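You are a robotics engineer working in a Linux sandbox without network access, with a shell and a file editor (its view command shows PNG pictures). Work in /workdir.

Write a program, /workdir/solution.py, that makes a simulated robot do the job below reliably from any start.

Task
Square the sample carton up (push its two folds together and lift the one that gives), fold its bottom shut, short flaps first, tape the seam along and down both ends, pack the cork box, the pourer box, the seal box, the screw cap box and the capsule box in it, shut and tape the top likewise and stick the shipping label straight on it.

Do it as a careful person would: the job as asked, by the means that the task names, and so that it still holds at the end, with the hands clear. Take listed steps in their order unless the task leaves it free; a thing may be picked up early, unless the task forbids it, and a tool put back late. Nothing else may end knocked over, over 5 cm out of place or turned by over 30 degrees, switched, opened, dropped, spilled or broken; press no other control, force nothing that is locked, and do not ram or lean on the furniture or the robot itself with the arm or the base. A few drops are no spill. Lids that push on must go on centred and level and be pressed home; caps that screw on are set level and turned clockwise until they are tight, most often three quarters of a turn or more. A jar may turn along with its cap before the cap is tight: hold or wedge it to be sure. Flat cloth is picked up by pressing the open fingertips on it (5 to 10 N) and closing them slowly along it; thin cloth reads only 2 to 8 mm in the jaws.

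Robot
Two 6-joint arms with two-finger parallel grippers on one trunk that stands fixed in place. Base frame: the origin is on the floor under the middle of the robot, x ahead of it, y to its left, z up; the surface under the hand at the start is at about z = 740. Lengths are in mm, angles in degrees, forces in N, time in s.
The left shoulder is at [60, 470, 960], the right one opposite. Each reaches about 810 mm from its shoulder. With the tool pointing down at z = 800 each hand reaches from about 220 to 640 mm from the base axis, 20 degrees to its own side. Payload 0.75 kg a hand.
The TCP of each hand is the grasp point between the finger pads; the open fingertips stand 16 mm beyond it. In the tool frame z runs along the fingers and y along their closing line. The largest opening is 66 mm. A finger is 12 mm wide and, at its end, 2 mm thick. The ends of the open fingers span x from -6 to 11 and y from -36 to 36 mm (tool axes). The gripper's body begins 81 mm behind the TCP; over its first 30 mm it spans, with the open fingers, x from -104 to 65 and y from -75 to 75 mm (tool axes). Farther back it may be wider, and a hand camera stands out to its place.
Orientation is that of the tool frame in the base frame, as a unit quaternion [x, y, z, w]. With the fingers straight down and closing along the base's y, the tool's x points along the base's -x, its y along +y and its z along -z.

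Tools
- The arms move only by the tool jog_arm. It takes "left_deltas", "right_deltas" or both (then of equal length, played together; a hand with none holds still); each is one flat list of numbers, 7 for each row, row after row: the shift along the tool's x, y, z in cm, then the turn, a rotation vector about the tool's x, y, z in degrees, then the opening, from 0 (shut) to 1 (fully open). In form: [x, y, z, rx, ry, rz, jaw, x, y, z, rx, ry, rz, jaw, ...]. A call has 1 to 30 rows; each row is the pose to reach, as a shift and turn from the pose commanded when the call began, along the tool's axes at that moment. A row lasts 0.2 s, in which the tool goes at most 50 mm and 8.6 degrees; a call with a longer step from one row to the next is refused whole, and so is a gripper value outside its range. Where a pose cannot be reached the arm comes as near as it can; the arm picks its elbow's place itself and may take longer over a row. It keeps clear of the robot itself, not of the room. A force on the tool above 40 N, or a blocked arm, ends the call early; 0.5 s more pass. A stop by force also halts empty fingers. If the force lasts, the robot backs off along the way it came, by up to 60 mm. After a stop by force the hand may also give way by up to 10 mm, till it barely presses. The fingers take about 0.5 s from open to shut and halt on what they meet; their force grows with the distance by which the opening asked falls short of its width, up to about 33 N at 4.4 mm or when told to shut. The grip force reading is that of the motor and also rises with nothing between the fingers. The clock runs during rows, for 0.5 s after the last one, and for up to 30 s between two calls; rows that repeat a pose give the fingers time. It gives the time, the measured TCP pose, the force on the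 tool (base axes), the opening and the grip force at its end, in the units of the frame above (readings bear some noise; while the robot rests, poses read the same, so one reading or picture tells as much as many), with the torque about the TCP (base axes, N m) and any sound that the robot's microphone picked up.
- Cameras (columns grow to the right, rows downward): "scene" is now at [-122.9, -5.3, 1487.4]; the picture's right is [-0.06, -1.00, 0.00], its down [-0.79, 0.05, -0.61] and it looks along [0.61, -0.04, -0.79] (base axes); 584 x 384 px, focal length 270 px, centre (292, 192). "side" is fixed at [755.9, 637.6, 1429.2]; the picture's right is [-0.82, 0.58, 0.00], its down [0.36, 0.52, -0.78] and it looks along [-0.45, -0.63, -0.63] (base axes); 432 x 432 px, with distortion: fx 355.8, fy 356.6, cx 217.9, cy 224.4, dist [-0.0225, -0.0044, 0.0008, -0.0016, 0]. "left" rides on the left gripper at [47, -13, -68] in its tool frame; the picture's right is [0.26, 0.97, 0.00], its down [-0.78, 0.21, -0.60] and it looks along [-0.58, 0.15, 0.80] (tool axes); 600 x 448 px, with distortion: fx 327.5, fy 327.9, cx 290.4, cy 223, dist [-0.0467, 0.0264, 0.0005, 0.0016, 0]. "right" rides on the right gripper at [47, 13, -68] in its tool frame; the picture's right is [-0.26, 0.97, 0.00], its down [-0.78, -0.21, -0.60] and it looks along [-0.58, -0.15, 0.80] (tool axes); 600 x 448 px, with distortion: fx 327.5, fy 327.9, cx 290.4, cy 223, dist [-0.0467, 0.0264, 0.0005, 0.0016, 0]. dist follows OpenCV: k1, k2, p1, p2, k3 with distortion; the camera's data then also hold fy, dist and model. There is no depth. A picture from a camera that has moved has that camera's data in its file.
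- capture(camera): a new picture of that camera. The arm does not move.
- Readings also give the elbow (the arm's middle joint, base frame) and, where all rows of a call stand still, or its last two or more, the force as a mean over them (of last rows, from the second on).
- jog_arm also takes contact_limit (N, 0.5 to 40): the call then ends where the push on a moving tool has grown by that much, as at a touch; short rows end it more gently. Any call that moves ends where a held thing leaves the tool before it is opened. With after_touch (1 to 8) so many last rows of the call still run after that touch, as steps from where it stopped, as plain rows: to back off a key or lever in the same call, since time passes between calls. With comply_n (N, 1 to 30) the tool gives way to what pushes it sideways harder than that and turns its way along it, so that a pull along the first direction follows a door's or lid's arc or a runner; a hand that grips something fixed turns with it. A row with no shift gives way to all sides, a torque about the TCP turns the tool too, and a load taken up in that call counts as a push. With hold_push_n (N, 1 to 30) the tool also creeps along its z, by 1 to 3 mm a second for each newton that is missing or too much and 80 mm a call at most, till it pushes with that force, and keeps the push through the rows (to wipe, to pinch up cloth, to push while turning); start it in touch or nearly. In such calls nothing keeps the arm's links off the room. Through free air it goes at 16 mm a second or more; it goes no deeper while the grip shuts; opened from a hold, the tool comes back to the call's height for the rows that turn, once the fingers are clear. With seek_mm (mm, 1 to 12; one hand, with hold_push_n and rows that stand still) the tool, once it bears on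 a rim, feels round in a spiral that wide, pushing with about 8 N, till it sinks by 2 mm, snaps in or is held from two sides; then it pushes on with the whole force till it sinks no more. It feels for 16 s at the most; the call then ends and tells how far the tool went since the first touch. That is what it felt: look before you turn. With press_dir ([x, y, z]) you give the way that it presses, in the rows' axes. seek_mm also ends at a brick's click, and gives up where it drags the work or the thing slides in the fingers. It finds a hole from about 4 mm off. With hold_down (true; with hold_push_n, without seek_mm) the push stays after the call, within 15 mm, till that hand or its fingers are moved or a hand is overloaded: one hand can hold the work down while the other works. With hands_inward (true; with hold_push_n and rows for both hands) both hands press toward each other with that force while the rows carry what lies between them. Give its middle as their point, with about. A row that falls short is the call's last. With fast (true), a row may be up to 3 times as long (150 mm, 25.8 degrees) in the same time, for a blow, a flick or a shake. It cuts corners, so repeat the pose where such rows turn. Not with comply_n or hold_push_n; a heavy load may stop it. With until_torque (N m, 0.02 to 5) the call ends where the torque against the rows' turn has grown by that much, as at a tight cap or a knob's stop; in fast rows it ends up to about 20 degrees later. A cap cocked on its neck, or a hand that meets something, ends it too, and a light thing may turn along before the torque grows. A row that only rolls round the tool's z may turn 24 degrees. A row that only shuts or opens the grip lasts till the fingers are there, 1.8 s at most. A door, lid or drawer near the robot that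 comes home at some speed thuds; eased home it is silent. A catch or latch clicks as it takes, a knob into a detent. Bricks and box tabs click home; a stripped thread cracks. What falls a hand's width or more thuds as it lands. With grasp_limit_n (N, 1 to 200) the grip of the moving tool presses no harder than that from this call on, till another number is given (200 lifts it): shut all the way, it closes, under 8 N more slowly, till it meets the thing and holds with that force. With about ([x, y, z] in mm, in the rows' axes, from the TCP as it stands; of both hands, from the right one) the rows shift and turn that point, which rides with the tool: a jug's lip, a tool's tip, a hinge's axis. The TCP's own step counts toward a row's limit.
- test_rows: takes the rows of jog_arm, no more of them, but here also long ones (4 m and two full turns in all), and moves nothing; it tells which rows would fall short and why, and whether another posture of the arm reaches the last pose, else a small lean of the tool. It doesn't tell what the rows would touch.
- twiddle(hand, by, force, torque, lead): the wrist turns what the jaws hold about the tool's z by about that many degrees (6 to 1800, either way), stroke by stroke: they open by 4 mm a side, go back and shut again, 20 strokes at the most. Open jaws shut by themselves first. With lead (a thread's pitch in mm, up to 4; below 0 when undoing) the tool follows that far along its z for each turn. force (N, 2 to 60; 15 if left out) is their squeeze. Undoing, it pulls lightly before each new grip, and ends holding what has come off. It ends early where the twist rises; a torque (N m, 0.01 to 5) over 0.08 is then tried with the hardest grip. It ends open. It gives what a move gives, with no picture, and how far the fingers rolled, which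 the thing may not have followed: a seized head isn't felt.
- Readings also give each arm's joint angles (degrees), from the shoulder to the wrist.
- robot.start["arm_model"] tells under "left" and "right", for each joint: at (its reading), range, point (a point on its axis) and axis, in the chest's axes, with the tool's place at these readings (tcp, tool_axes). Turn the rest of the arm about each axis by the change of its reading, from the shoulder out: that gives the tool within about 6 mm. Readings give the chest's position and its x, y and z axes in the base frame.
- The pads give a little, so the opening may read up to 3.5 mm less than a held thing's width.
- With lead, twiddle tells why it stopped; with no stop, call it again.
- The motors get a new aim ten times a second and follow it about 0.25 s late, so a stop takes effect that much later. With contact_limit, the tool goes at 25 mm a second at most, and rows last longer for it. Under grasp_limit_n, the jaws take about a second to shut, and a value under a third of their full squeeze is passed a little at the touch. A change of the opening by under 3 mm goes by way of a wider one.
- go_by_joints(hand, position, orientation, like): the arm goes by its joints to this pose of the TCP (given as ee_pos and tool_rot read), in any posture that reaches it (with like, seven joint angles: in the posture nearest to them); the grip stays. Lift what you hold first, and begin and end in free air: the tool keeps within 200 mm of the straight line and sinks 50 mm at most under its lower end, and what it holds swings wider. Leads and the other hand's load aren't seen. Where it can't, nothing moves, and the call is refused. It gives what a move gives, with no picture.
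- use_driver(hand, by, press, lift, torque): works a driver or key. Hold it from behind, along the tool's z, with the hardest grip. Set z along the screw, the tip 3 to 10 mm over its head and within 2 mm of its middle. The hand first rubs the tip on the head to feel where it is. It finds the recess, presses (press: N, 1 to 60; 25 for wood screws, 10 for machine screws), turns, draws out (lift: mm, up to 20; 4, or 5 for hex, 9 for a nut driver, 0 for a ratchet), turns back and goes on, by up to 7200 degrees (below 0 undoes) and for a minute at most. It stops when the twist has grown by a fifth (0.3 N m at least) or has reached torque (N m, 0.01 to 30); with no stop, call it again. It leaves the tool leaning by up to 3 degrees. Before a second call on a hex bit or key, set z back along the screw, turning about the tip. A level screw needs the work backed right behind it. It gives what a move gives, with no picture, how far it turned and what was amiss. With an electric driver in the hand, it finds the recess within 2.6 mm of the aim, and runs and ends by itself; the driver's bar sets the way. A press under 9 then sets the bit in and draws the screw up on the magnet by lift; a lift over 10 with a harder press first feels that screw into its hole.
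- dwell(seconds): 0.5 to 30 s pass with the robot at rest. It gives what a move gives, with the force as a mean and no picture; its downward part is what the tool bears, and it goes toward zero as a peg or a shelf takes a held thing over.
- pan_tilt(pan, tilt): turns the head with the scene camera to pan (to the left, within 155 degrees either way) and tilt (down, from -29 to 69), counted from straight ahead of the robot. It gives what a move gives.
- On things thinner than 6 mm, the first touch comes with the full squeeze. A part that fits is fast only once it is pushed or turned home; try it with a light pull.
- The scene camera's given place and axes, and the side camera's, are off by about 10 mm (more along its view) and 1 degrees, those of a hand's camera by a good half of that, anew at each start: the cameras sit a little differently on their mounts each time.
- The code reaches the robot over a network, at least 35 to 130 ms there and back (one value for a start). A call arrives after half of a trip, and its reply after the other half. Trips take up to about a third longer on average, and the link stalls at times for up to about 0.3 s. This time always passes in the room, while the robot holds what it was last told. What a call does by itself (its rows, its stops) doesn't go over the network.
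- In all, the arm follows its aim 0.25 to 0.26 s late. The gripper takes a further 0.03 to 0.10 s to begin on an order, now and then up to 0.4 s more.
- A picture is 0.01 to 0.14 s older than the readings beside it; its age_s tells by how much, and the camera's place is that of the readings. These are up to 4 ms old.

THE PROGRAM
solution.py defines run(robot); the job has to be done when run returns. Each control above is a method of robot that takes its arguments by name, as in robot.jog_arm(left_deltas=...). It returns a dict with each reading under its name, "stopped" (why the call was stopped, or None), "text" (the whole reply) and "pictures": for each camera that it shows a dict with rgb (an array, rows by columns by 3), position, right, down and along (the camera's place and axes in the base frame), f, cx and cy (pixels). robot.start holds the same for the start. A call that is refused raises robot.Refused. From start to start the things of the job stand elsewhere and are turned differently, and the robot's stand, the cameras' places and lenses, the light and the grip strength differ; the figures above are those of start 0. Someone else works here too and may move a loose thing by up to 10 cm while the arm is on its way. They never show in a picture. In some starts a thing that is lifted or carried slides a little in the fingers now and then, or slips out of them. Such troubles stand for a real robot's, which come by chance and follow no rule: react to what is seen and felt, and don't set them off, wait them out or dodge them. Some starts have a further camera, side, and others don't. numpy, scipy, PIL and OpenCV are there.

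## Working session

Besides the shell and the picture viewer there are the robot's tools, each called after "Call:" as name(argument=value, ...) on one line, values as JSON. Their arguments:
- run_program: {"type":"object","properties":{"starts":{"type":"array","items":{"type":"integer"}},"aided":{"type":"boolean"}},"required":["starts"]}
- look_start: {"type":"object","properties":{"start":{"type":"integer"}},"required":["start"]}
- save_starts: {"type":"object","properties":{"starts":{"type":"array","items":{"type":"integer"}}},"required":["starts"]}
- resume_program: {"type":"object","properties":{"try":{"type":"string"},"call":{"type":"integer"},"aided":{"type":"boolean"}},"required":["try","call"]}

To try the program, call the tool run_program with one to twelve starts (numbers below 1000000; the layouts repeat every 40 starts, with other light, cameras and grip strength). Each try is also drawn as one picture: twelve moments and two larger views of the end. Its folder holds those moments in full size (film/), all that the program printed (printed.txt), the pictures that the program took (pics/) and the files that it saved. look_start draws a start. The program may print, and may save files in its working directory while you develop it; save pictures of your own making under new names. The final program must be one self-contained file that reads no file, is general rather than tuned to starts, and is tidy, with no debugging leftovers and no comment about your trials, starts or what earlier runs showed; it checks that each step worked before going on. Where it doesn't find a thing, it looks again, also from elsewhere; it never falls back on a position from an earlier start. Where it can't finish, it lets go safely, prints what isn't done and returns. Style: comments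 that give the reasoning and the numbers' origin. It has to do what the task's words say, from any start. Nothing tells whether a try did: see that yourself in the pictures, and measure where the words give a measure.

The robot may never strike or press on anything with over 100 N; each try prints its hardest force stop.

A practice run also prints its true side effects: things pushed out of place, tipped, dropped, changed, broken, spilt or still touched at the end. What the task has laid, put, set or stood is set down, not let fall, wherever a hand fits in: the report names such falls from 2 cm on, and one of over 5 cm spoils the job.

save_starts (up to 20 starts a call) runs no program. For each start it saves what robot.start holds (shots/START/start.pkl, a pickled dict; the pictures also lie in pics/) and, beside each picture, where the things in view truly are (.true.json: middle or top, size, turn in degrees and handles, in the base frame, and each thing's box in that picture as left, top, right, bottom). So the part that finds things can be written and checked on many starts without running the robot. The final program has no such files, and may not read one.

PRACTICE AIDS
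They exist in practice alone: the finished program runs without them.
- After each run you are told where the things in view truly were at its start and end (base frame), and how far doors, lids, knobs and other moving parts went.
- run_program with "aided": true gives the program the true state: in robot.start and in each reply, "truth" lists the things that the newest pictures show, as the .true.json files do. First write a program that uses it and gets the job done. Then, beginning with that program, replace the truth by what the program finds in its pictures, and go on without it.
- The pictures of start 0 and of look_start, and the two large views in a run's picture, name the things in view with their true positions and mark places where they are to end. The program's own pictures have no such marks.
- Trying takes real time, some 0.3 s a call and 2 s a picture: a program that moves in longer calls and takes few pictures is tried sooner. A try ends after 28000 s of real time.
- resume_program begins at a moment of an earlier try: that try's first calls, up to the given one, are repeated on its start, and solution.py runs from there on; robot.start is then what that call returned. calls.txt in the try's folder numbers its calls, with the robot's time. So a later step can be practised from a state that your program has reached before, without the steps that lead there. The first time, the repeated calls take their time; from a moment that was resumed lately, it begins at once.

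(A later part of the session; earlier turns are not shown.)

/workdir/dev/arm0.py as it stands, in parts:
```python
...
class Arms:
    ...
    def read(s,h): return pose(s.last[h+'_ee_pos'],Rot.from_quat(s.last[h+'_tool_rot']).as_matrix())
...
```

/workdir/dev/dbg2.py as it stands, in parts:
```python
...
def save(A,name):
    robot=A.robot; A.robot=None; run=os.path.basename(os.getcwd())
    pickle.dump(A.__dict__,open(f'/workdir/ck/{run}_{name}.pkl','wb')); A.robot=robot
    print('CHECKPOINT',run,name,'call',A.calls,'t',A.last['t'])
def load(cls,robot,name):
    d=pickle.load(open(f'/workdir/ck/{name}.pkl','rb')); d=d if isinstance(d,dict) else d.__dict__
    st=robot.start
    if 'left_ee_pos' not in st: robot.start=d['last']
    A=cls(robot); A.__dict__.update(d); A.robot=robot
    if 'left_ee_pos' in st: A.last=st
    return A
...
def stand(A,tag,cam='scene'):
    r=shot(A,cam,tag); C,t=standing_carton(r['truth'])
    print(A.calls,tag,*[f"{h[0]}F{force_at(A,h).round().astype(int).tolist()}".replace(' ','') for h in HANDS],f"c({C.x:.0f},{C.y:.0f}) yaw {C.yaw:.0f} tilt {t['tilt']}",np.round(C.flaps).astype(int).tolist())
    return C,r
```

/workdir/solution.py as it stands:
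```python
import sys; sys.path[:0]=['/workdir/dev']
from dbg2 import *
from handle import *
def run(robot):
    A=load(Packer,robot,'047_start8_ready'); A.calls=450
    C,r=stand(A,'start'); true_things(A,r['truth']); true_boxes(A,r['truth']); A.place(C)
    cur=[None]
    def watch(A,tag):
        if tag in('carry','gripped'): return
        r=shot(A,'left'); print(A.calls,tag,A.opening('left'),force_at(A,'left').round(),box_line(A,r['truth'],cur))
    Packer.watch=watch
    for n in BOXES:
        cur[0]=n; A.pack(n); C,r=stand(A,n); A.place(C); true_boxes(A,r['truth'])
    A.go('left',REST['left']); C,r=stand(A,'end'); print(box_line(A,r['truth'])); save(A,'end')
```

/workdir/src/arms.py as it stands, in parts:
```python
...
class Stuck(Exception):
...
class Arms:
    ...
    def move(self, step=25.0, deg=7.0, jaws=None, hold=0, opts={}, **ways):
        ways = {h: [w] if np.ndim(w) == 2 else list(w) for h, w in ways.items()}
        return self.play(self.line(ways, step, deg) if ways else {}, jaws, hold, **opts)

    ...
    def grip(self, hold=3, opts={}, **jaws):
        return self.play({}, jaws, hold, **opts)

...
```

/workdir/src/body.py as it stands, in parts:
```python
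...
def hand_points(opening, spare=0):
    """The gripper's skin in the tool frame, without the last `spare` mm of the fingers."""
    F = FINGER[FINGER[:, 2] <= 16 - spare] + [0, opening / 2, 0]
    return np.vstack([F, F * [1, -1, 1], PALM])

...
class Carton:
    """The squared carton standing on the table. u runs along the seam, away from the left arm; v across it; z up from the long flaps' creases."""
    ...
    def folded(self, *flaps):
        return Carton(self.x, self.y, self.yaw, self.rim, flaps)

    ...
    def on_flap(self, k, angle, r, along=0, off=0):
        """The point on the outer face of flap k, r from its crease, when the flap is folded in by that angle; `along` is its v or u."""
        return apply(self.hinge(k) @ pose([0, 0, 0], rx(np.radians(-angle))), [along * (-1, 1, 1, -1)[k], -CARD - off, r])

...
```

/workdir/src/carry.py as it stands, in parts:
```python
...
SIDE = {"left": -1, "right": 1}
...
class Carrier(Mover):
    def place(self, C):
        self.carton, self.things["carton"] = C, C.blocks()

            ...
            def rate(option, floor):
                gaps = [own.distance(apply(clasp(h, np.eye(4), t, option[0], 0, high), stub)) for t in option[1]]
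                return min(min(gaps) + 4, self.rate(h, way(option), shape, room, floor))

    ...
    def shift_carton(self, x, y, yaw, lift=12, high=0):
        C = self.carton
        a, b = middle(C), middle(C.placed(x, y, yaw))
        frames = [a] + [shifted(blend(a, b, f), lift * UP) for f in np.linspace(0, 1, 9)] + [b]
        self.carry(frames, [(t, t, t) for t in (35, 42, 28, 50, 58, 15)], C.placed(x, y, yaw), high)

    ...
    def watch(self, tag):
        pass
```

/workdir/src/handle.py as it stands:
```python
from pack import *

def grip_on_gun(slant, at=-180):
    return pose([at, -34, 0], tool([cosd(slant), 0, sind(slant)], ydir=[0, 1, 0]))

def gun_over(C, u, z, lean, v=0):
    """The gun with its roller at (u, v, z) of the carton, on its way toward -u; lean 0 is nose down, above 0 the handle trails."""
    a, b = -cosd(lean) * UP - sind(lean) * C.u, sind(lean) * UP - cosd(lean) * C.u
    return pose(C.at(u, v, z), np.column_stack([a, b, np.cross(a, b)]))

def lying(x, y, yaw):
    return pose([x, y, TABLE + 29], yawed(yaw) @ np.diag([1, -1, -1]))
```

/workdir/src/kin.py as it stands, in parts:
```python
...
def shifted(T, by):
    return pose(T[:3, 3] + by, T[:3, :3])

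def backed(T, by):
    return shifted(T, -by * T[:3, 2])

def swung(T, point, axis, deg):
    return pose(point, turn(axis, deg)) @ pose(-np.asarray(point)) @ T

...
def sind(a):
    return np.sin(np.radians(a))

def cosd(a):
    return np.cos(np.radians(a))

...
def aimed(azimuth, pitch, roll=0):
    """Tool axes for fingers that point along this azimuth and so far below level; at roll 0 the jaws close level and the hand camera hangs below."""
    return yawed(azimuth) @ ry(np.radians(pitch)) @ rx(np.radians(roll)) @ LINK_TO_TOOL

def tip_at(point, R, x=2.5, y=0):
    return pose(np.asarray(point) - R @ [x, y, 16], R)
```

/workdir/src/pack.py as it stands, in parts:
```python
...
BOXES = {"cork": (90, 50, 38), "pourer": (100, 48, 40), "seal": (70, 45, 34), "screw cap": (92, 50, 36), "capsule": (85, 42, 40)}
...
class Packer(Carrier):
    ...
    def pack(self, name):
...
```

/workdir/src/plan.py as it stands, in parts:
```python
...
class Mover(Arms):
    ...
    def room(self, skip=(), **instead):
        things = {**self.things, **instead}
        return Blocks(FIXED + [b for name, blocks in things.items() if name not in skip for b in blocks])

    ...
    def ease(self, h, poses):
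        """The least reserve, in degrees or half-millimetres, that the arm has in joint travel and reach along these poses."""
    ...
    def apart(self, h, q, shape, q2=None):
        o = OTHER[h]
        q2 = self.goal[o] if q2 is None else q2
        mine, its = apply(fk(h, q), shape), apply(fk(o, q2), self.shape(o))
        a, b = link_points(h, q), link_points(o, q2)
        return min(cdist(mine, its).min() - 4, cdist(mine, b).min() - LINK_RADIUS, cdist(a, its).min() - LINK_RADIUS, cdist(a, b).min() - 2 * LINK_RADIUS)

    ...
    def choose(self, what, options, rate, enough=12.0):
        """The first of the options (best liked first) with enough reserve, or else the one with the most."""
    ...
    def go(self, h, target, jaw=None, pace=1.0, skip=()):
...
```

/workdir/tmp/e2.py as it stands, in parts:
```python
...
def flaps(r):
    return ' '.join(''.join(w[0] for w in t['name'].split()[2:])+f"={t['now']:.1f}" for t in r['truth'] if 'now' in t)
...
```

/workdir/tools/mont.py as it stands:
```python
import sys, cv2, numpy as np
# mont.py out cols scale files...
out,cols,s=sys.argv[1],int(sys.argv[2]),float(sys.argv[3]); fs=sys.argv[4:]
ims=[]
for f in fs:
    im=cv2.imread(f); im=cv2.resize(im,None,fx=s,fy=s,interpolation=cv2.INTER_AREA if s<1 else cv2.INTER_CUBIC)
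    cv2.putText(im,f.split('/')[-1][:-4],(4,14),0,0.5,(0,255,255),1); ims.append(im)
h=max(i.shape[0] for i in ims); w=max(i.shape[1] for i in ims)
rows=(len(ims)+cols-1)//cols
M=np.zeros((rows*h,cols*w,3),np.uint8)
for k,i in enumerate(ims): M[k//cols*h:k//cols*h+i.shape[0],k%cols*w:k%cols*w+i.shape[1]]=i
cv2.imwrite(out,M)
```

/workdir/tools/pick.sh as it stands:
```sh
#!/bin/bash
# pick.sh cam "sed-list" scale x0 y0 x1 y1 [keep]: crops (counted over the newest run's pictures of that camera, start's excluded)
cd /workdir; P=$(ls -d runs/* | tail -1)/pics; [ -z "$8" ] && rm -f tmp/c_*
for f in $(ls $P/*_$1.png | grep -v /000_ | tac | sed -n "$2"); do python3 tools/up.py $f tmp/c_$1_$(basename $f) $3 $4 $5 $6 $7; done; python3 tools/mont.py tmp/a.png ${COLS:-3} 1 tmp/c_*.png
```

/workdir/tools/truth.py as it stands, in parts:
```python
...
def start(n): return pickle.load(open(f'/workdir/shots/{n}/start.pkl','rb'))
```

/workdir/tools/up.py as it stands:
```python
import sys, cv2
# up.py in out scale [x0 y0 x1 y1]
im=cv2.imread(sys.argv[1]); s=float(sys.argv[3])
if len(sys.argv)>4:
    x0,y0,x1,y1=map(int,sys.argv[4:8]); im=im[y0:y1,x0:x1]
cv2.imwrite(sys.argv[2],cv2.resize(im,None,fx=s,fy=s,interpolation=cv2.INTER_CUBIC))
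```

```bash
cd /workdir
cat tmp/e2.py tmp/e4.py; for r in 020 024 025 027; do echo == $r; tail -n +3 runs/${r}_start8/solution.py; cut -c1-210 runs/${r}_start8/printed.txt | head -14; done
```

```text
import sys; sys.path.insert(0,'/workdir/dev')
from dbg import *
O=np.array([398,-126,740.]); yaw=-93; Rc=rz(np.radians(yaw))
W=lambda u,v,z: O+Rc@[u,v,z]
def shift(T,d): return pose(T[:3,3]+d,T[:3,:3])
def short(phi,r=55,off=0,tilt=None):
    p=np.radians(phi); out={}; tl=np.radians(np.interp(phi,[0,90,130],[60,45,27]) if tilt is None else tilt)
    for h,s in (('left',1),('right',-1)):
        R=Rc@tool([s*np.sin(tl),0,-np.cos(tl)],xdir=[0,0,-1])
        o=3.2+off
        out[h]=tip(W(s*(-120+r*np.sin(p)-o*np.cos(p)),0,183+r*np.cos(p)+o*np.sin(p)),R,x=-4 if phi<45 else 9)
    return out
def flaps(r):
    return ' '.join(''.join(w[0] for w in t['name'].split()[2:])+f"={t['now']:.1f}" for t in r['truth'] if 'now' in t)
if __name__=='__main__':
    for Ts in (short(0,off=30),short(45),short(90),short(130)):
        print([np.degrees(q).round() for h in HANDS for q in ik_all(h,Ts[h]) if margin(q)>0])
import sys; sys.path.insert(0,'/workdir/dev')
from dbg import *
def shift(T,d): return pose(T[:3,3]+d,T[:3,:3])
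class Up:
    def __init__(s,c,yaw): s.R=rz(np.radians(yaw)); s.O=np.array([c[0],c[1],740.])
    def W(s,u,v,z): return s.O+s.R@[u,v,z]
    def short(s,h,phi,r=72,off=0,tl=45,x=9):
        p=np.radians(phi); tl=np.radians(tl); k=1 if h=='left' else -1
        R=s.R@tool([k*np.sin(tl),0,-np.cos(tl)],xdir=[-k,0,-1]); o=3.2+off
        return tip(s.W(k*(-122+r*np.sin(p)-o*np.cos(p)),0,183+r*np.cos(p)+o*np.sin(p)),R,x=x)
    def long(s,h,phi,r=70,off=0,u=12):
        p=np.radians(phi); k=1 if h=='left' else -1; o=3.2+off
        R=s.R@tool([k*.7,k*np.interp(phi,[0,90],[.45,.1]),-.7],xdir=[0,0,-1])
        return tip(s.W(-k*u,k*(-86.5+r*np.sin(p)-o*np.cos(p)),186.5+r*np.cos(p)+o*np.sin(p)),R,x=2.5)
def now(r):
    F,th,pl,e=plates_of(r['truth']); c=(pl['left'][0][:3,3]+pl['right'][0][:3,3])/2
    return Up(c,np.degrees(np.arctan2(F[1,0],F[0,0])))
if __name__=='__main__':
    S=Up((405,-121),-94)
    for h in HANDS:
        for T in (S.short(h,130,tl=15),S.short(h,155,tl=0),S.long(h,0,off=20),S.long(h,45),S.long(h,90)):
            print(h,[np.degrees(q).round() for q in ik_all(h,T) if margin(q)>0])
== 020
def run(robot):
    A=load(robot,'017_start8_end'); A.calls=65
    A.move(left=shift(A.want('left'),[0,30,120]),right=shift(A.want('right'),[0,-30,120]))
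    T=short(0,72,off=40)
    for h in HANDS: A.jump(h,shift(T[h],[0,0,30]))
    def go(L,tag,cam='scene',**k): s=A.move(left=[t['left'] for t in L],right=[t['right'] for t in L],**k); state(A,tag,cam); return s
    go([short(0,72,off=10)],'pre',step=10)
    for a in (10,20,35,50,65,80,90,100):
        if go([short(a,72)],a,step=6): break
    save(A,'end')
70 pre lF[-2 3 1] rF[0 0 0] c[ 399 -127  876] yaw -93 th 87.0  
72 10 lF[0 2 0] rF[ 0 -3 0] c[ 401 -125  876] yaw -93 th 88.7 lb=6 rb=7 l:left bottom -1 @[-4 35 16]
74 20 lF[-2 7 1] rF[ 0 -4 0] c[ 404 -125  876] yaw -93 th 88.6 lb=14 rb=16 l:left bottom -2 @[-4 33 16]
76 35 lF[0 5 1] rF[-1 -6 2] c[ 404 -125  876] yaw -93 th 89.1 lb=28 rb=31 l:left bottom -2 @[  9 -33  16]
78 50 lF[-2 10 2] rF[-1 -8 1] c[ 408 -119  876] yaw -94 th 89.6 lb=46 rb=42 l:left bottom -1 @[  2 -33  16]
80 65 lF[0 5 1] rF[ 0 -6 1] c[ 408 -119  876] yaw -94 th 89.6 lb=62 rb=60 l:left bottom -1 @[ 9 33 16]
82 80 lF[-2 7 2] rF[-1 -5 2] c[ 406 -119  876] yaw -95 th 89.6 lb=75 rb=77 l:left bottom -2 @[ 9 33 16]
84 90 lF[-2 7 3] rF[ 0 -3 2] c[ 406 -119  876] yaw -94 th 89.5 lb=83 rb=88 l:left bottom -1 @[ 9 35 16]; r:right bottom 1 @[ 9 35 16]
86 100 lF[-1 3 2] rF[-2 -2 3] c[ 405 -121  876] yaw -94 th 87.7 lb=93 rb=98 l:left bottom -1 @[ 9 35 16]; r:right bottom 1 @[ 9 35 16]
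CHECKPOINT 020_start8 end call 86 t 107.6
== 024
def run(robot):
    A=load(robot,'020_start8_end'); A.calls=86
    S=Up((405,-121),-94)
    A.move(right=[S.short('right',90,r=72),strad(S,'right',98,56,dv=88)],step=6,deg=3,jaws={'right':[1,1,.9,.8,.6,.4,.2,0]},hold=3); S=now(state(A,'right low'))
    A.move(left=[S.short('left',60),S.short('left',40,off=12),shift(strad(S,'left',0,60,off=25,pitch=38,dv=88),[0,0,0])],step=12); S=now(state(A,'left off'))
    A.move(left=[strad(S,'left',0,60,off=25,pitch=38),strad(S,'left',40,60,off=3,pitch=38)],step=12); state(A,'astride')
    A.move(left=[strad(S,'left',a,r,pitch=38) for a,r in ((60,56),(80,50),(100,46))],step=6); S=now(state(A,'down'))
    T=strad(S,'left',100,46,pitch=38)
    A.move(left=T,jaws={'left':[.8,.6,.4,.2,0]},hold=7); state(A,f'grip'); print(A.opening('left'))
    save(A,'grip')
    for b in (10,20,32,44,52):
        s=A.move(left=about(S,T,b),deg=4); state(A,b,lim=0.1)
        if s: break
    print(A.opening('left'))
    shot(A,'side')
    save(A,'end')
88 right low lF[0 2 1] rF[-1 0 2] c[ 406 -121  876] yaw -94 th 87.8 lb=93 rb=95 l:left bottom -0 @[ 9 35 16]; r:right bottom 0 @[ 9  2 16]
90 left off lF[ 0 -1 0] rF[-1 0 2] c[ 406 -121  876] yaw -94 th 87.8 lb=52 rb=96 r:right bottom 0 @[ 9  2 16]
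92 astride lF[-2 3 1] rF[-1 0 2] c[ 406 -121  876] yaw -94 th 87.8 lb=52 rb=96 r:right bottom 1 @[ 9  2 16]
94 down lF[0 0 1] rF[-1 0 1] c[ 406 -121  876] yaw -94 th 87.8 lb=87 rb=96 l:left bottom -1 @[11 33 10]; r:right bottom 0 @[ 9  2 16]
96 grip lF[0 0 1] rF[-1 0 1] c[ 404 -121  876] yaw -94 th 87.7 lb=89 rb=96 l:front -1 @[ 9 -1 16]; l:front bottom -1 @[-25  -1 -57]; l:left bottom -1 @[11  1 10]; r:right bottom 0 @[ 9  2 16]
2.8
CHECKPOINT 024_start8 grip call 96 t 124.3
98 10 lF[-1 2 2] rF[-1 0 1] c[ 403 -120  876] yaw -94 th 87.7 fb=6 lb=89 rb=96 l:front -1 @[ 9 -1 16]; l:front bottom -1 @[ 2 -1 16]; l:left bottom -2 @[11  6 10]
100 20 lF[ 1 -1 1] rF[-1 0 1] c[ 403 -120  876] yaw -94 th 87.7 fb=13 lb=89 rb=96 l:front -1 @[ 9 -2 16]; l:front bottom -1 @[ 3 -2 16]; l:left bottom -1 @[11  6 10]
102 32 lF[0 1 2] rF[-1 -1 1] c[ 401 -120  876] yaw -94 th 87.8 fb=24 lb=89 rb=97 l:front -1 @[ 9 -2 16]; l:front bottom -1 @[11 -2 10]; l:left bottom -1 @[12  9  3]
104 44 lF[-1 3 2] rF[-1 -1 1] c[ 401 -120  876] yaw -94 th 87.8 fb=36 lb=90 rb=97 l:front bottom -1 @[11 -2 10]; l:left bottom -1 @[ 20  21 -25]
106 52 lF[0 4 4] rF[-1 -1 1] c[ 402 -117  879] yaw -94 th 88.1 fb=44 lb=89 rb=101 l:front bottom -1 @[ 9 -2 16]; l:left -1 @[ 22  24 -35]; l:left bottom -1 @[ 9  2 16]; r:right bottom 0 @[ 9  2 16]
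3.1
CHECKPOINT 024_start8 end call 107 t 131.1
== 025
def run(robot):
    A=load(robot,'024_start8_end'); A.calls=107
    S=Up((404,-121),-94); T=strad(S,'left',100,46,pitch=38)
    A.move(left=about(S,T,45),deg=4)
    A.move(right=[strad(S,'right',80,56,dv=110,off=10),shift(strad(S,'right',80,56,dv=110,off=10),[0,-120,40])],step=15); r=state(A,'right off'); S2=now(r)
    safe(A,r,right=[S2.long('right',0,off=20,u=170),S2.long('right',0,off=12,u=20)])
    for a in (8,20,35,50,65,80,92,100):
        s=A.move(step=6,right=S2.long('right',a,u=20)); r=state(A,a,lim=0)
        if s: break
    S=now(r)
    A.move(right=shift(S.long('right',90,r=55,u=50),[0,0,-14]),step=6); state(A,'pin')
    save(A,'pin')
    A.grip(left=.25); state(A,'open')
    W=A.want('left'); A.move(left=shift(W,-90*W[:3,2]),step=12); r=state(A,'out'); S=now(r)
    A.move(left=[shift(press(S,15,r=72,off=15),[0,110,30])],jaws={'left':1}); A.move(left=press(S,15,r=72,off=10))
    for a,rr in ((35,70),(55,64),(75,58),(92,54)):
        s=A.move(step=6,left=press(S,a,rr)); r=state(A,a,lim=0)
    S=now(r); A.move(left=shift(press(S,90,53.5),[0,0,-14]),step=6); state(A,'hold')
    A.move(right=[shift(A.want('right'),[0,0,50]),shift(A.want('right'),[0,-150,90])]); state(A,'free'); shot(A,'side')
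    save(A,'end')
110 right off lF[0 2 2] rF[1 1 0] c[ 398 -119  876] yaw -94 th 88.1 fb=40 ft=2 lb=88 rb=84 l:front 1 @[ 9 -1 16]; l:front bottom -1 @[-4 -3 16]; l:left 1 @[ 22  24 -35]; l:left bottom -1 @[ 20  20 -25]
113 8 lF[-1 3 2] rF[ 0 -1 0] c[ 395 -120  876] yaw -95 th 88.1 bb=4 fb=40 ft=2 lb=88 rb=84 
115 20 lF[-2 2 2] rF[-1 -5 1] c[ 389 -123  876] yaw -96 th 88.2 bb=7 fb=40 ft=4 lb=88 rb=84 
117 35 lF[-4 2 3] rF[ 0 -8 3] c[ 383 -125  876] yaw -97 th 88.5 bb=12 fb=40 lb=88 rb=85 
119 50 lF[-4 2 3] rF[ 2 -8 4] c[ 380 -126  876] yaw -98 th 88.9 bb=19 fb=40 lb=88 rb=85 
121 65 lF[-5 2 3] rF[ 0 -9 6] c[ 378 -126  876] yaw -98 th 89.6 bb=32 fb=40 lb=88 rb=86 
123 80 lF[-5 2 3] rF[ 0 -9 6] c[ 377 -126  876] yaw -99 th 90.3 bb=53 fb=40 lb=88 rb=87 
125 92 lF[-5 3 3] rF[-1 -5 7] c[ 377 -126  876] yaw -99 th 90.3 bb=79 fb=40 lb=89 rb=89 
127 100 lF[-5 3 3] rF[-2 -2 6] c[ 379 -126  876] yaw -99 th 90.0 bb=90 fb=40 lb=90 rb=90 
129 pin lF[-4 3 3] rF[-2 -1 8] c[ 380 -126  875] yaw -99 th 89.8 bb=90 fb=40 lb=90 rb=90 l:front 1 @[ 9 -2 16]; l:front bottom -2 @[ 20  -2 -25]; l:left 1 @[ 22  24 -35]; l:left bottom -1 @[ 20  20 -25]; r:fron
CHECKPOINT 025_start8 pin call 129 t 152.7
131 open lF[-5 5 4] rF[-3 -3 8] c[ 384 -126  876] yaw -99 th 89.8 bb=90 fb=27 lb=91 rb=90 l:front bottom -1 @[-15  -8 -15]; l:left -1 @[ 22  31 -35]; l:left bottom -1 @[11  8 10]; r:back bottom 1 @[ 9  2 16]
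133 out lF[ 1 -2 -1] rF[-3 -3 8] c[ 393 -123  876] yaw -102 th 89.7 bb=90 fb=20 lb=90 rb=90 r:back bottom 1 @[ 9  2 16]
137 35 lF[-4 5 1] rF[-4 -3 9] c[ 393 -123  876] yaw -102 th 89.7 bb=90 fb=27 lb=90 rb=90 
== 027
def both(S,phi,op,u=-70,pitch=38,off=0):
    p=np.radians(phi); t=np.radians(pitch); r=(86.5-op/2+3.2*np.cos(p))/np.sin(p)
    R=S.R@tool([np.cos(t),0,-np.sin(t)],xdir=[-1,0,-1])
    return tip(S.W(u,0,186.5+r*np.cos(p)+3.2*np.sin(p)+off),R,x=9)
def run(robot):
    A=load(robot,'025_start8_pin'); A.calls=149
    for h in HANDS: A.goal[h]=A.joints(h); A.jaw[h]=0
    for h in HANDS: A.jump(h,shift(A.tcp(h),[0,0,10]),A.goal[h])
    S=now(state(A,'go'))
    A.move(right=shift(A.want('right'),[0,-200,40]),left=shift(A.want('left'),[0,30,40]),jaws={'left':1,'right':1})
    A.move(left=[both(S,45,66,off=30),both(S,47,66,off=3)]); state(A,'above')
    save(A,'above')
    for a,op,f in ((60,54,3),(75,44,7),(90,40,13),(90,40,18)):
        A.load['left']=(-f,np.array([9,0,16.])); A.move(left=both(S,a,op),jaws={'left':op/66},step=5); state(A,a,hands=['left'],lim=0)
    save(A,'held')
    G=pose([474,-606,769],rz(np.radians(10))); R=G[:3,:3]@tool([0,0,-1],ydir=[0,1,0])
    T=pose((G@[-48,-18,0,1])[:3],R)
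    A.jump('right',shift(T,[0,0,150])); A.settle('right'); shot(A,'right'); A.move(right=shift(T,[0,0,40])); A.settle('right'); shot(A,'right')
    A.move(right=T,step=10); A.grip(right=0,hold=5); show(A,'grip',['right']); shot(A,'right')
    save(A,'gun')
    for z in (10,30,60,120):
        A.move(right=shift(T,[0,0,z]),step=8); r=shot(A,'right'); print(z,push(A,'right'),A.opening('right'),[ (t['centre'],t['yaw'],t['tilt']) for t in r['truth'] if 'gun' in t['name']],A.tcp('right')[:3,3])
    shot(A,'side'); save(A,'end')
152 go lF[0 1 0] rF[0 0 0] c[ 390 -122  876] yaw -110 th 90.0 bb=50 bt=2 fb=48 lb=87 rb=87 
155 above lF[-7 12 5] rF[-1 0 0] c[ 389 -122  876] yaw -110 th 90.0 bb=50 fb=48 lb=87 rb=87 
CHECKPOINT 027_start8 above call 155 t 182.2
157 60 lF[-6 10 1] c[ 389 -122  876] yaw -110 th 89.9 bb=63 fb=60 lb=88 rb=88 
159 75 lF[-4 7 -2] c[ 389 -121  875] yaw -110 th 89.9 bb=89 fb=87 lb=90 rb=90 
call 160 stopped in row 4 (left hand): the force on the tool passed its limit at 40 N (the readings are from after the stop); the commanded pose is now the measured one []
161 90 lF[0 0 0] c[ 389 -121  875] yaw -110 th 89.9 bb=90 fb=89 lb=90 rb=90 
163 90 lF[ 9 -14 -2] c[ 389 -121  875] yaw -110 th 89.9 bb=89 fb=90 lb=90 rb=90 
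CHECKPOINT 027_start8 held call 163 t 187.8
175 grip r [ 431.2 -634.   769.7] err [ 1.3 -1.9  0.7] 0.3d F [ 1.1 -1.3  5.2] op 21.7;
CHECKPOINT 027_start8 gun call 176 t 201.2
10 [ 2.  -1.8 -4.4] 21.7 [([471.0, -606.0, 773.0], 10.0, 2)] [ 428.1 -633.3  775.5]
30 [ 2.2 -1.8 -4.5] 21.7 [([472.0, -607.0, 788.0], 10.0, 7)] [ 428.5 -633.8  795.4]
60 [ 1.2 -1.4 -3.2] 22.0 [([472.0, -605.0, 809.0], 10.0, 16)] [ 428.1 -632.5  825.6]
```

```bash
cd /workdir && cat > src/flaps.py <<'E'
from pack import *

FORK_PITCH = 26

def astride(C, h, angle, r, off=0):
    """Jaws astride a long flap (the near one for the left hand), the inner fingertip on the short flap at this hand's end."""
    s = SIDE[h]
    return tip_at(C.on_flap(s > 0, angle, r, s * WIDTH / 2, off), aimed(C.yaw + 90 + 90 * s, FORK_PITCH), x=np.interp(angle, [20, 50], [-4, 9]))

def forked(C, h, angle, back=0):
    T = shifted(astride(C, h, 101.5, 49), (min(27 * np.tan(np.radians(angle)), 38) - 4) * UP)
    return backed(swung(T, C.at(0, SIDE[h] * WIDTH / 2, 0), C.u, SIDE[h] * angle), back)

def on_long_flap(C, h, angle, off=0):
    """Shut fingertips on a long flap (the far one for the left hand)."""
    s = SIDE[h]
    return tip_at(C.on_flap(2 + (s < 0), angle, 68, 16 * s, off), aimed(C.yaw + 90 + 90 * s + s * 0 - np.interp(angle, [25, 90], [38, 14]), 45))

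def on_both_flaps(C, angle, opening, u=-25, off=0):
    r = (WIDTH / 2 - opening / 2 + CARD * cosd(angle)) / sind(angle)
    return tip_at(C.at(u, 0, r * cosd(angle) + CARD * sind(angle) + off), aimed(C.yaw, 52), x=9)

class Folder(Packer):
    def both(self, where, stops, **kw):
        stopped = self.move(**{h: [where(self.carton, h, *np.atleast_1d(stop)) for stop in stops] for h in HANDS}, **kw)
        if stopped:
            raise Stuck(f"a flap does not give: {stopped}")

    def fold_short_flaps(self):
        C = self.carton
        for h in HANDS:
            self.go(h, astride(C, h, 0, 66, 35), jaw=1.0)
        self.both(astride, [(0, 66, 4)], step=12)
        self.both(astride, [(a, np.interp(a, [0, 100], [66, 49])) for a in range(10, 51, 10)], step=6)
        self.watch("50")
        self.both(astride, [(a, np.interp(a, [0, 100], [66, 49])) for a in range(60, 101, 10)], step=6)
        self.both(forked, [0], step=6)
        self.watch("down")
        self.grip(left=[0.8, 0.6, 0.4, 0.19], right=[0.8, 0.6, 0.4, 0.19], hold=1)
        self.watch("fork")
        for a in (15, 30, 45, 58):
            self.both(forked, [a - 10, a - 5, a], step=6, deg=4)
            self.watch(a)
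        self.both(forked, [(58, 85)], step=15)
        self.watch("out")

    def fold_long_flaps(self):
        C = self.carton
        for h in HANDS:
            self.go(h, on_long_flap(C, h, 25, 35), jaw=0.0)
        self.both(on_long_flap, [(25, 4)], step=12)
        for a in (45, 65, 92):
            self.both(on_long_flap, [a - 20, a - 10, a], step=6)
            self.watch(a)
        self.both(on_long_flap, [(70, 0), (45, 8), (40, 35)], step=15)
        self.watch("off")
E
sed -i 's/from pack import/from flaps import/' src/handle.py
cat > tmp/e10.py <<'E'
import sys; sys.path[:0]=['/workdir/dev']
from dbg2 import *
from handle import *
class R: start=pickle.load(open('/workdir/shots/8/start.pkl','rb'))
A=Folder(R)
for P in ((370,-160,-45),(370,-130,-60),(360,-100,-75)):
 for rim in (UPRIGHT,BOTTOM_UP):
  C=Carton(*P,rim); print(P,rim)
  for h in HANDS:
    ws={'short':[astride(C,h,0,66,35),astride(C,h,50,60),forked(C,h,0)],'fork':[forked(C,h,a) for a in range(0,59,8)]+[forked(C,h,58,85)],'long':[on_long_flap(C,h,25,35),on_long_flap(C,h,60),on_long_flap(C,h,92)]}
    if h=='left': ws['both']=[on_both_flaps(C,47,66,off=25),on_both_flaps(C,90,40)]
    print('  ',h,{k:(round(A.ease(h,w)),round(A.rate(h,w,hand_points(30),A.room()))) for k,w in ws.items()},np.degrees(ik(h,ws['long'][-1])).round())
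  A.jaw={h:0 for h in HANDS}; print('   apart',A.apart('left',ik('left',on_long_flap(C,'left',92)),hand_points(0),ik('right',on_long_flap(C,'right',92))))
E
python3 tmp/e10.py
```

```text
(370, -160, -45) 104.2
   left {'short': (21, 2), 'fork': (-58, -58), 'long': (17, 17), 'both': (1, 1)} [-64.  46.  68.  10.  21. -12.]
   right {'short': (-74, -74), 'fork': (-60, -60), 'long': (42, 42)} [  22.   28.  104.   49.   67. -127.]
   apart 26.922323977603693
(370, -160, -45) 187.0
   left {'short': (29, 29), 'fork': (-57, -57), 'long': (8, 8), 'both': (-16, -16)} [-64.  40.  63.   6.  32.  -9.]
   right {'short': (-75, -75), 'fork': (-60, -60), 'long': (50, 50)} [  22.   19.  100.   46.   76. -117.]
   apart 26.922323977603742
(370, -130, -60) 104.2
   left {'short': (17, 17), 'fork': (-52, -52), 'long': (5, 5), 'both': (25, 25)} [-57.  43.  75. -33.  22.  43.]
   right {'short': (7, 7), 'fork': (-56, -56), 'long': (32, 32)} [  27.   23.  112.   60.   54. -121.]
   apart 26.9223239776036
(370, -130, -60) 187.0
   left {'short': (11, 11), 'fork': (-53, -53), 'long': (-10, -10), 'both': (7, 7)} [-57.  36.  70. -23.  32.  31.]
   right {'short': (0, 0), 'fork': (-54, -54), 'long': (44, 44)} [  27.   13.  108.   52.   61. -107.]
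   apart 26.92232397760355
(360, -100, -75) 104.2
   left {'short': (4, 4), 'fork': (4, 4), 'long': (-16, -16), 'both': (24, 24)} [-52.  42.  77. -51.  33.  74.]
   right {'short': (26, 26), 'fork': (-50, -50), 'long': (9, 9)} [  35.   19.  120.   74.   38. -116.]
   apart 26.922323977603593
(360, -100, -75) 187.0
   left {'short': (8, 8), 'fork': (14, 14), 'long': (-72, -72), 'both': (23, 23)} [-52.  35.  73. -40.  41.  60.]
   right {'short': (36, 36), 'fork': (-51, -51), 'long': (24, 24)} [ 35.   8. 116.  58.  44. -96.]
   apart 26.922323977603632
```

```bash
cd /workdir && python3 - <<'E'
s=open('src/flaps.py').read()
a=s.index('FORK_PITCH'); b=s.index('def on_long_flap')
s=s[:a]+'''def astride(C, h, over, angle, r, off=0):
    """Jaws astride a long flap (the near one for the left hand), the inner fingertip on the short flap at this hand's end.
    With `over` the hand is upside down. Either way the finger's lower edge slopes by 11 degrees."""
    s = SIDE[h]
    R = aimed(C.yaw + 90 + 90 * s, 30 if over else 26, 180 * over)
    return tip_at(C.on_flap(s > 0, angle, r, s * WIDTH / 2, off), R, x=np.interp(angle, [20, 50], [9, -4] if over else [-4, 9]))

def forked(C, h, over, angle, back=0):
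    T = shifted(astride(C, h, over, 101.5, 49), (min(27 * np.tan(np.radians(angle)), 38) - 4) * UP)
    return backed(swung(T, C.at(0, SIDE[h] * WIDTH / 2, 0), C.u, SIDE[h] * angle), back)

'''+s[b:]
open('src/flaps.py','w').write(s)
E
cat > tmp/e10.py <<'E'
import sys; sys.path[:0]=['/workdir/dev']
from dbg2 import *
from handle import *
class R: start=pickle.load(open('/workdir/shots/8/start.pkl','rb'))
A=Folder(R)
for P in ((370,-160,-45),(360,-110,-65),(360,-100,-82)):
 for rim in (UPRIGHT,BOTTOM_UP):
  C=Carton(*P,rim); print(P,rim)
  for h in HANDS:
   for o in (0,1):
    w=[astride(C,h,o,0,66,35),astride(C,h,o,50,60)]+[forked(C,h,o,a) for a in range(0,59,8)]+[forked(C,h,o,58,85)]
    print('  ',h,o,round(A.ease(h,w)),*[np.degrees(ik(h,w[i])).round().astype(int)[3:] for i in (0,2,5,9,10)])
E
python3 tmp/e10.py
```

```text
(370, -160, -45) 104.2
   left 0 -58 [  95   40 -120] [  97   34 -117] [ 123   25 -162] [171  34 128] [172  44 124]
   left 1 -53 [87 38 67] [88 32 72] [118  20  23] [179  31 -59] [-180   41  -62]AttributeError: 'NoneType' object has no attribute 'degrees'

The above exception was the direct cause of the following exception:

Traceback (most recent call last):
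  File "/workdir/tmp/e10.py", line 12, in <module>
    print('  ',h,o,round(A.ease(h,w)),*[np.degrees(ik(h,w[i])).round().astype(int)[3:] for i in (0,2,5,9,10)])
                                        ~~~~~~~~~~^^^^^^^^^^^^
TypeError: loop of ufunc does not support argument 0 of type NoneType which has no callable degrees method
```

```bash
cd /workdir && cat > tmp/e10.py <<'E'
import sys; sys.path[:0]=['/workdir/dev']
from dbg2 import *
from handle import *
class R: start=pickle.load(open('/workdir/shots/8/start.pkl','rb'))
A=Folder(R)
for P in ((360,-110,-72),(360,-100,-82),(360,-100,-92),(345,-45,-72),(345,-45,-82),(380,-140,-85)):
 for rim in (UPRIGHT,BOTTOM_UP):
  C=Carton(*P,rim); out=[]
  for h in HANDS:
   for o in (0,1):
    w=[astride(C,h,o,0,66,35),astride(C,h,o,50,60)]+[forked(C,h,o,a) for a in range(0,59,8)]+[forked(C,h,o,58,85)]
    out.append(f"{h[0]}{o}:{round(A.ease(h,w))}")
    if P[2]==-82 and rim>150 and P[0]==360: print('     ',h,o,*[np.degrees(ik(h,w[i])).round().astype(int)[3:] for i in (0,2,5,9,10)])
  print(P,rim,*out)
E
python3 tmp/e10.py
```

```text
(360, -110, -72) 104.2 l0:-2 l1:1 r0:-51 r1:26
(360, -110, -72) 187.0 l0:2 l1:0 r0:-50 r1:35
(360, -100, -82) 104.2 l0:15 l1:20 r0:-53 r1:32
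      left 0 [-108   26  123] [-130   25  143] [-108   36  103] [-102   56   72] [-95  65  71]
      left 1 [-95  23 -70] [-120   21  -48] [-99  35 -85] [ -96   57 -112] [ -90   66 -113]
      right 0 [  65   82 -116] [  73   69 -121] [  83   60 -151] [107  59 160] [ 97  67 159]
      right 1 [61 80 66] [69 67 62] [81 56 32] [109  54 -21] [ 99  63 -21]
(360, -100, -82) 187.0 l0:17 l1:14 r0:-54 r1:38
(360, -100, -92) 104.2 l0:27 l1:26 r0:-56 r1:7
(360, -100, -92) 187.0 l0:30 l1:28 r0:-57 r1:11
(345, -45, -72) 104.2 l0:-2 l1:2 r0:-52 r1:24
(345, -45, -72) 187.0 l0:3 l1:4 r0:-51 r1:33
(345, -45, -82) 104.2 l0:9 l1:12 r0:-52 r1:31
(345, -45, -82) 187.0 l0:20 l1:17 r0:-54 r1:37
(380, -140, -85) 104.2 l0:24 l1:20 r0:-53 r1:32
(380, -140, -85) 187.0 l0:19 l1:18 r0:-55 r1:38
```

```bash
cd /workdir && python3 - <<'E'
s=open('src/flaps.py').read()
a=s.index('def on_long_flap')
s=s[:a]+'''def on_long_flap(C, h, style, angle, off=0):
    """Shut fingertips on a long flap (the near one for the left hand)."""
    s, (over, slant, pitch) = SIDE[h], style
    return tip_at(C.on_flap(2 + (s > 0), angle, 68, 18 * s, off), aimed(C.yaw + 90 + 90 * s + slant, pitch, 180 * over))

def on_both_flaps(C, angle, opening, u=-25, off=0):
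    r = (WIDTH / 2 - opening / 2 + CARD * cosd(angle)) / sind(angle)
    return tip_at(C.at(u, 0, r * cosd(angle) + CARD * sind(angle) + off), aimed(C.yaw, 52), x=9)

class Folder(Packer):
    def stroke(self, where, styles, stops, **kw):
        stopped = self.move(**{h: [where(self.carton, h, styles[h], *np.atleast_1d(stop)) for stop in stops] for h in HANDS}, **kw)
        if stopped:
            raise Stuck(f"a flap does not give: {stopped}")

    def fold_short_flaps(self):
        C, room, over = self.carton, self.room(["carton"]), {}
        for h in HANDS:
            way = lambda o: [astride(C, h, o, 0, 66, 35), astride(C, h, o, 50, 58)] + [forked(C, h, o, a) for a in range(0, 61, 12)] + [forked(C, h, o, 58, 85)]
            over[h] = self.choose("fold a short flap", (0, 1), lambda o, floor: self.rate(h, way(o), hand_points(66), room, floor))
            self.go(h, way(over[h])[0], jaw=1.0)
        self.stroke(astride, over, [(0, 66, 4)], step=12)
        self.stroke(astride, over, [(a, np.interp(a, [0, 100], [66, 49])) for a in range(10, 51, 10)], step=6)
        self.watch("50")
        self.stroke(astride, over, [(a, np.interp(a, [0, 100], [66, 49])) for a in range(60, 101, 10)], step=6)
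        self.stroke(forked, over, [0], step=6)
        self.watch("down")
        self.grip(left=[0.8, 0.6, 0.4, 0.19], right=[0.8, 0.6, 0.4, 0.19], hold=1)
        self.watch("fork")
        for a in (15, 30, 45, 58):
            self.stroke(forked, over, [a - 10, a - 5, a], step=6, deg=4)
            self.watch(a)
        self.stroke(forked, over, [(58, 85)], step=15)
        self.watch("out")
        self.place(C.folded(86, 86, 26, 26))

    def fold_long_flaps(self):
        C, room, style = self.carton, self.room(["carton"]), {}
        for h in HANDS:
            way = lambda o: [on_long_flap(C, h, o, 25, 30), on_long_flap(C, h, o, 55), on_long_flap(C, h, o, 92), on_long_flap(C, h, o, 40, 30)]
            styles = [(over, slant, pitch) for slant, pitch in ((25, 45), (30, 35), (18, 55), (40, 40), (14, 42)) for over in (0, 1)]
            style[h] = self.choose("fold a long flap", styles, lambda o, floor: self.rate(h, way(o), hand_points(0), room, floor))
            self.go(h, way(style[h])[0], jaw=0.0)
        self.stroke(on_long_flap, style, [(25, 4)], step=12)
        for a in (45, 65, 92):
            self.stroke(on_long_flap, style, [a - 20, a - 10, a], step=6)
            self.watch(a)
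        self.stroke(on_long_flap, style, [(70, 0), (45, 8), (40, 30)], step=15)
        self.watch("off")
        self.place(C.folded(87, 87, 48, 48))
'''
open('src/flaps.py','w').write(s)
E
cat > solution.py <<'E'
import sys; sys.path[:0]=['/workdir/dev']
from dbg2 import *
from handle import *
def run(robot):
    A=load(Folder,robot,'048_start8_end'); A.calls=557
    for n in BOXES: A.things.pop(n)
    A.shift_carton(355,-95,-83,high=10)
    C,r=stand(A,'start'); A.place(C.folded(0,0,0,0)); save(A,'pre')
    Folder.watch=lambda A,tag: stand(A,tag)
    A.fold_short_flaps(); C,r=stand(A,'s'); A.place(C.folded(86,86,26,26)); save(A,'short')
    A.fold_long_flaps(); save(A,'end')
E
```

```text
(no output)
```

Call:
resume_program(try="048_start8", call=557, aided=true)

```text
start 8: the program crashed; ended at 838 s after 27 calls; force stops 0; side effects: sample carton back top is still touched; sample carton front top is still touched; sample carton right top is still touched; picture: runs/049_start8/film.png
truly, at the start (base frame, mm): sample carton middle [445.0, -165.0, 742.0], turned -90.0 degrees; cork box middle [326.0, 32.0, 759.0], turned -162.0 degrees; sample carton inside top [400.0, -165.0, 828.0], turned -90.0 degrees; pourer box middle [420.0, 50.0, 760.0], turned -93.0 degrees; seal box middle [342.0, 160.0, 757.0], turned -141.0 degrees; screw cap box middle [372.0, 253.0, 758.0], turned -11.0 degrees; capsule box middle [498.0, 204.0, 760.0], turned -21.0 degrees; shipping label middle [605.0, 60.0, 815.0], turned -90.0 degrees; sample carton left bottom flap middle [355.0, -130.0, 749.0], turned to 0.0 degrees (shut 90.0, open 0.0); sample carton front bottom flap middle [351.0, -165.0, 742.0], turned to 0.0 degrees (shut 90.0, open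 0.0); sample carton left wall middle [445.0, -130.0, 749.0], turned to 2.0 degrees (shut 90.0, open 0.0); sample carton left top flap middle [535.0, -130.0, 749.0], turned to 0.0 degrees (shut 90.0, open 0.0); sample carton back bottom flap middle [351.0, -335.0, 752.0], turned to 0.0 degrees (shut 90.0, open 0.0); sample carton front top flap middle [539.0, -165.0, 742.0], turned to 0.0 degrees (shut 90.0, open 0.0); sample carton back wall middle [445.0, -335.0, 752.0], turned to 178.0 degrees (shut 90.0, open 0.0); sample carton right bottom flap middle [355.0, -370.0, 745.0], turned to -0.0 degrees (shut 90.0, open 0.0)
truly, at the end (base frame, mm): sample carton middle [402.0, -130.0, 804.0], turned -107.0 degrees; pourer box middle [305.0, -150.0, 829.0], turned -109.0 degrees; seal box middle [366.0, -57.0, 776.0], turned -108.0 degrees; screw cap box middle [295.0, -36.0, 784.0], turned -110.0 degrees; capsule box middle [307.0, -34.0, 821.0], turned -110.0 degrees; shipping label middle [605.0, 60.0, 815.0], turned -90.0 degrees; sample carton right top flap middle [303.0, -175.0, 866.0], turned to 87.9 degrees (shut 90.0, open 0.0); sample carton front top flap middle [385.0, -118.0, 890.0], turned to 39.7 degrees (shut 90.0, open 0.0); sample carton left top flap middle [348.0, -24.0, 856.0], turned to 84.9 degrees (shut 90.0, open 0.0); sample carton right wall middle [284.0, -218.0, 821.0], turned to 91.2 degrees (shut 90.0, open 0.0); sample carton back top flap middle [259.0, -73.0, 910.0], turned to 14.7 degrees (shut 90.0, open 0.0); sample carton left wall middle [356.0, 14.0, 803.0], turned to 91.2 degrees (shut 90.0, open 0.0); sample carton back wall middle [238.0, -74.0, 820.0], turned to 88.8 degrees (shut 90.0, open 0.0); sample carton front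 bottom flap middle [355.0, -119.0, 758.0], turned to 89.6 degrees (shut 90.0, open 0.0); sample carton left bottom flap middle [337.0, -29.0, 759.0], turned to 89.7 degrees (shut 90.0, open 0.0); label feeder middle [631.0, 60.0, 777.0], turned -90.0 degrees
truly, parts that move: sample carton left bottom flap turns from 90 (shut) to 0 (open) degrees: 0 at the start, 0 to 89.7 on the way, 89.7 at the end; sample carton front bottom flap turns from 90 (shut) to 0 (open) degrees: 0 at the start, 0 to 89.6 on the way, 89.6 at the end; sample carton left wall turns from 90 (shut) to 0 (open) degrees: 2 at the start, 2 to 91.2 on the way, 91.2 at the end; sample carton left top flap turns from 90 (shut) to 0 (open) degrees: 0 at the start, -1.4 to 89.1 on the way, 84.9 at the end; sample carton back bottom flap turns from 90 (shut) to 0 (open) degrees: 0 at the start, 0 to 0 on the way, 0 at the end; sample carton front top flap turns from 90 (shut) to 0 (open) degrees: 0 at the start, -1.4 to 39.7 on the way, 39.7 at the end; sample carton back wall turns from 90 (shut) to 0 (open) degrees: 178 at the start, 88.8 to 178 on the way, 88.8 at the end; sample carton right bottom flap turns from 90 (shut) to 0 (open) degrees: -0 at the start, -0 to 89.7 on the way, 89.7 at the end
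  plan carry the carton (180, (35, 35, 35)) 26.8
  plan carry the carton (0, (35, 35, 35)) 28.9
564 start lF[2,-3,-2] rF[0,1,-1] c(358,-94) yaw -84 tilt 90 [-1, 0, 1, -1]
CHECKPOINT 049_start8 pre call 564 t 797.9
  plan fold a short flap 0 16.8
  plan fold a short flap 1 29.0
570 50 lF[0,4,2] rF[1,-6,2] c(363,-94) yaw -82 tilt 90 [38, 38, 1, -1]
573 down lF[1,0,2] rF[0,0,1] c(362,-96) yaw -81 tilt 90 [88, 98, 1, -1]
575 fork lF[1,0,2] rF[1,2,1] c(362,-96) yaw -81 tilt 90 [89, 98, 1, -1]
577 15 lF[0,1,2] rF[0,-1,1] c(361,-97) yaw -83 tilt 90 [85, 94, 1, 4]
579 30 lF[0,2,1] rF[0,-3,2] c(360,-97) yaw -86 tilt 90 [85, 86, 11, 14]
581 45 lF[1,3,1] rF[-1,-7,3] c(365,-99) yaw -90 tilt 90 [85, 84, 20, 28]
583 58 lF[1,4,2] rF[-1,-9,4] c(369,-100) yaw -94 tilt 90 [86, 86, 32, 39]
call 584 stopped in row 6 (right hand): the arm was blocked; the commanded pose is now the measured one []
Traceback (most recent call last):
  File "solution.py", line 10, in run
    A.fold_short_flaps(); C,r=stand(A,'s'); A.place(C.folded(86,86,26,26)); save(A,'short')
    ~~~~~~~~~~~~~~~~~~^^
  File "/workdir/src/flaps.py", line 46, in fold_short_flaps
    self.stroke(forked, over, [(58, 85)], step=15)
    ~~~~~~~~~~~^^^^^^^^^^^^^^^^^^^^^^^^^^^^^^^^^^^
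  File "/workdir/src/flaps.py", line 27, in stroke
    raise Stuck(f"a flap does not give: {stopped}")
arms.Stuck: a flap does not give: stopped in row 6 (right hand): the arm was blocked; the commanded pose is now the measured one
```

```bash
cd /workdir && COLS=4 tools/pick.sh scene 1,12p 1.6 200 60 420 230
```

```text
(no output)
```

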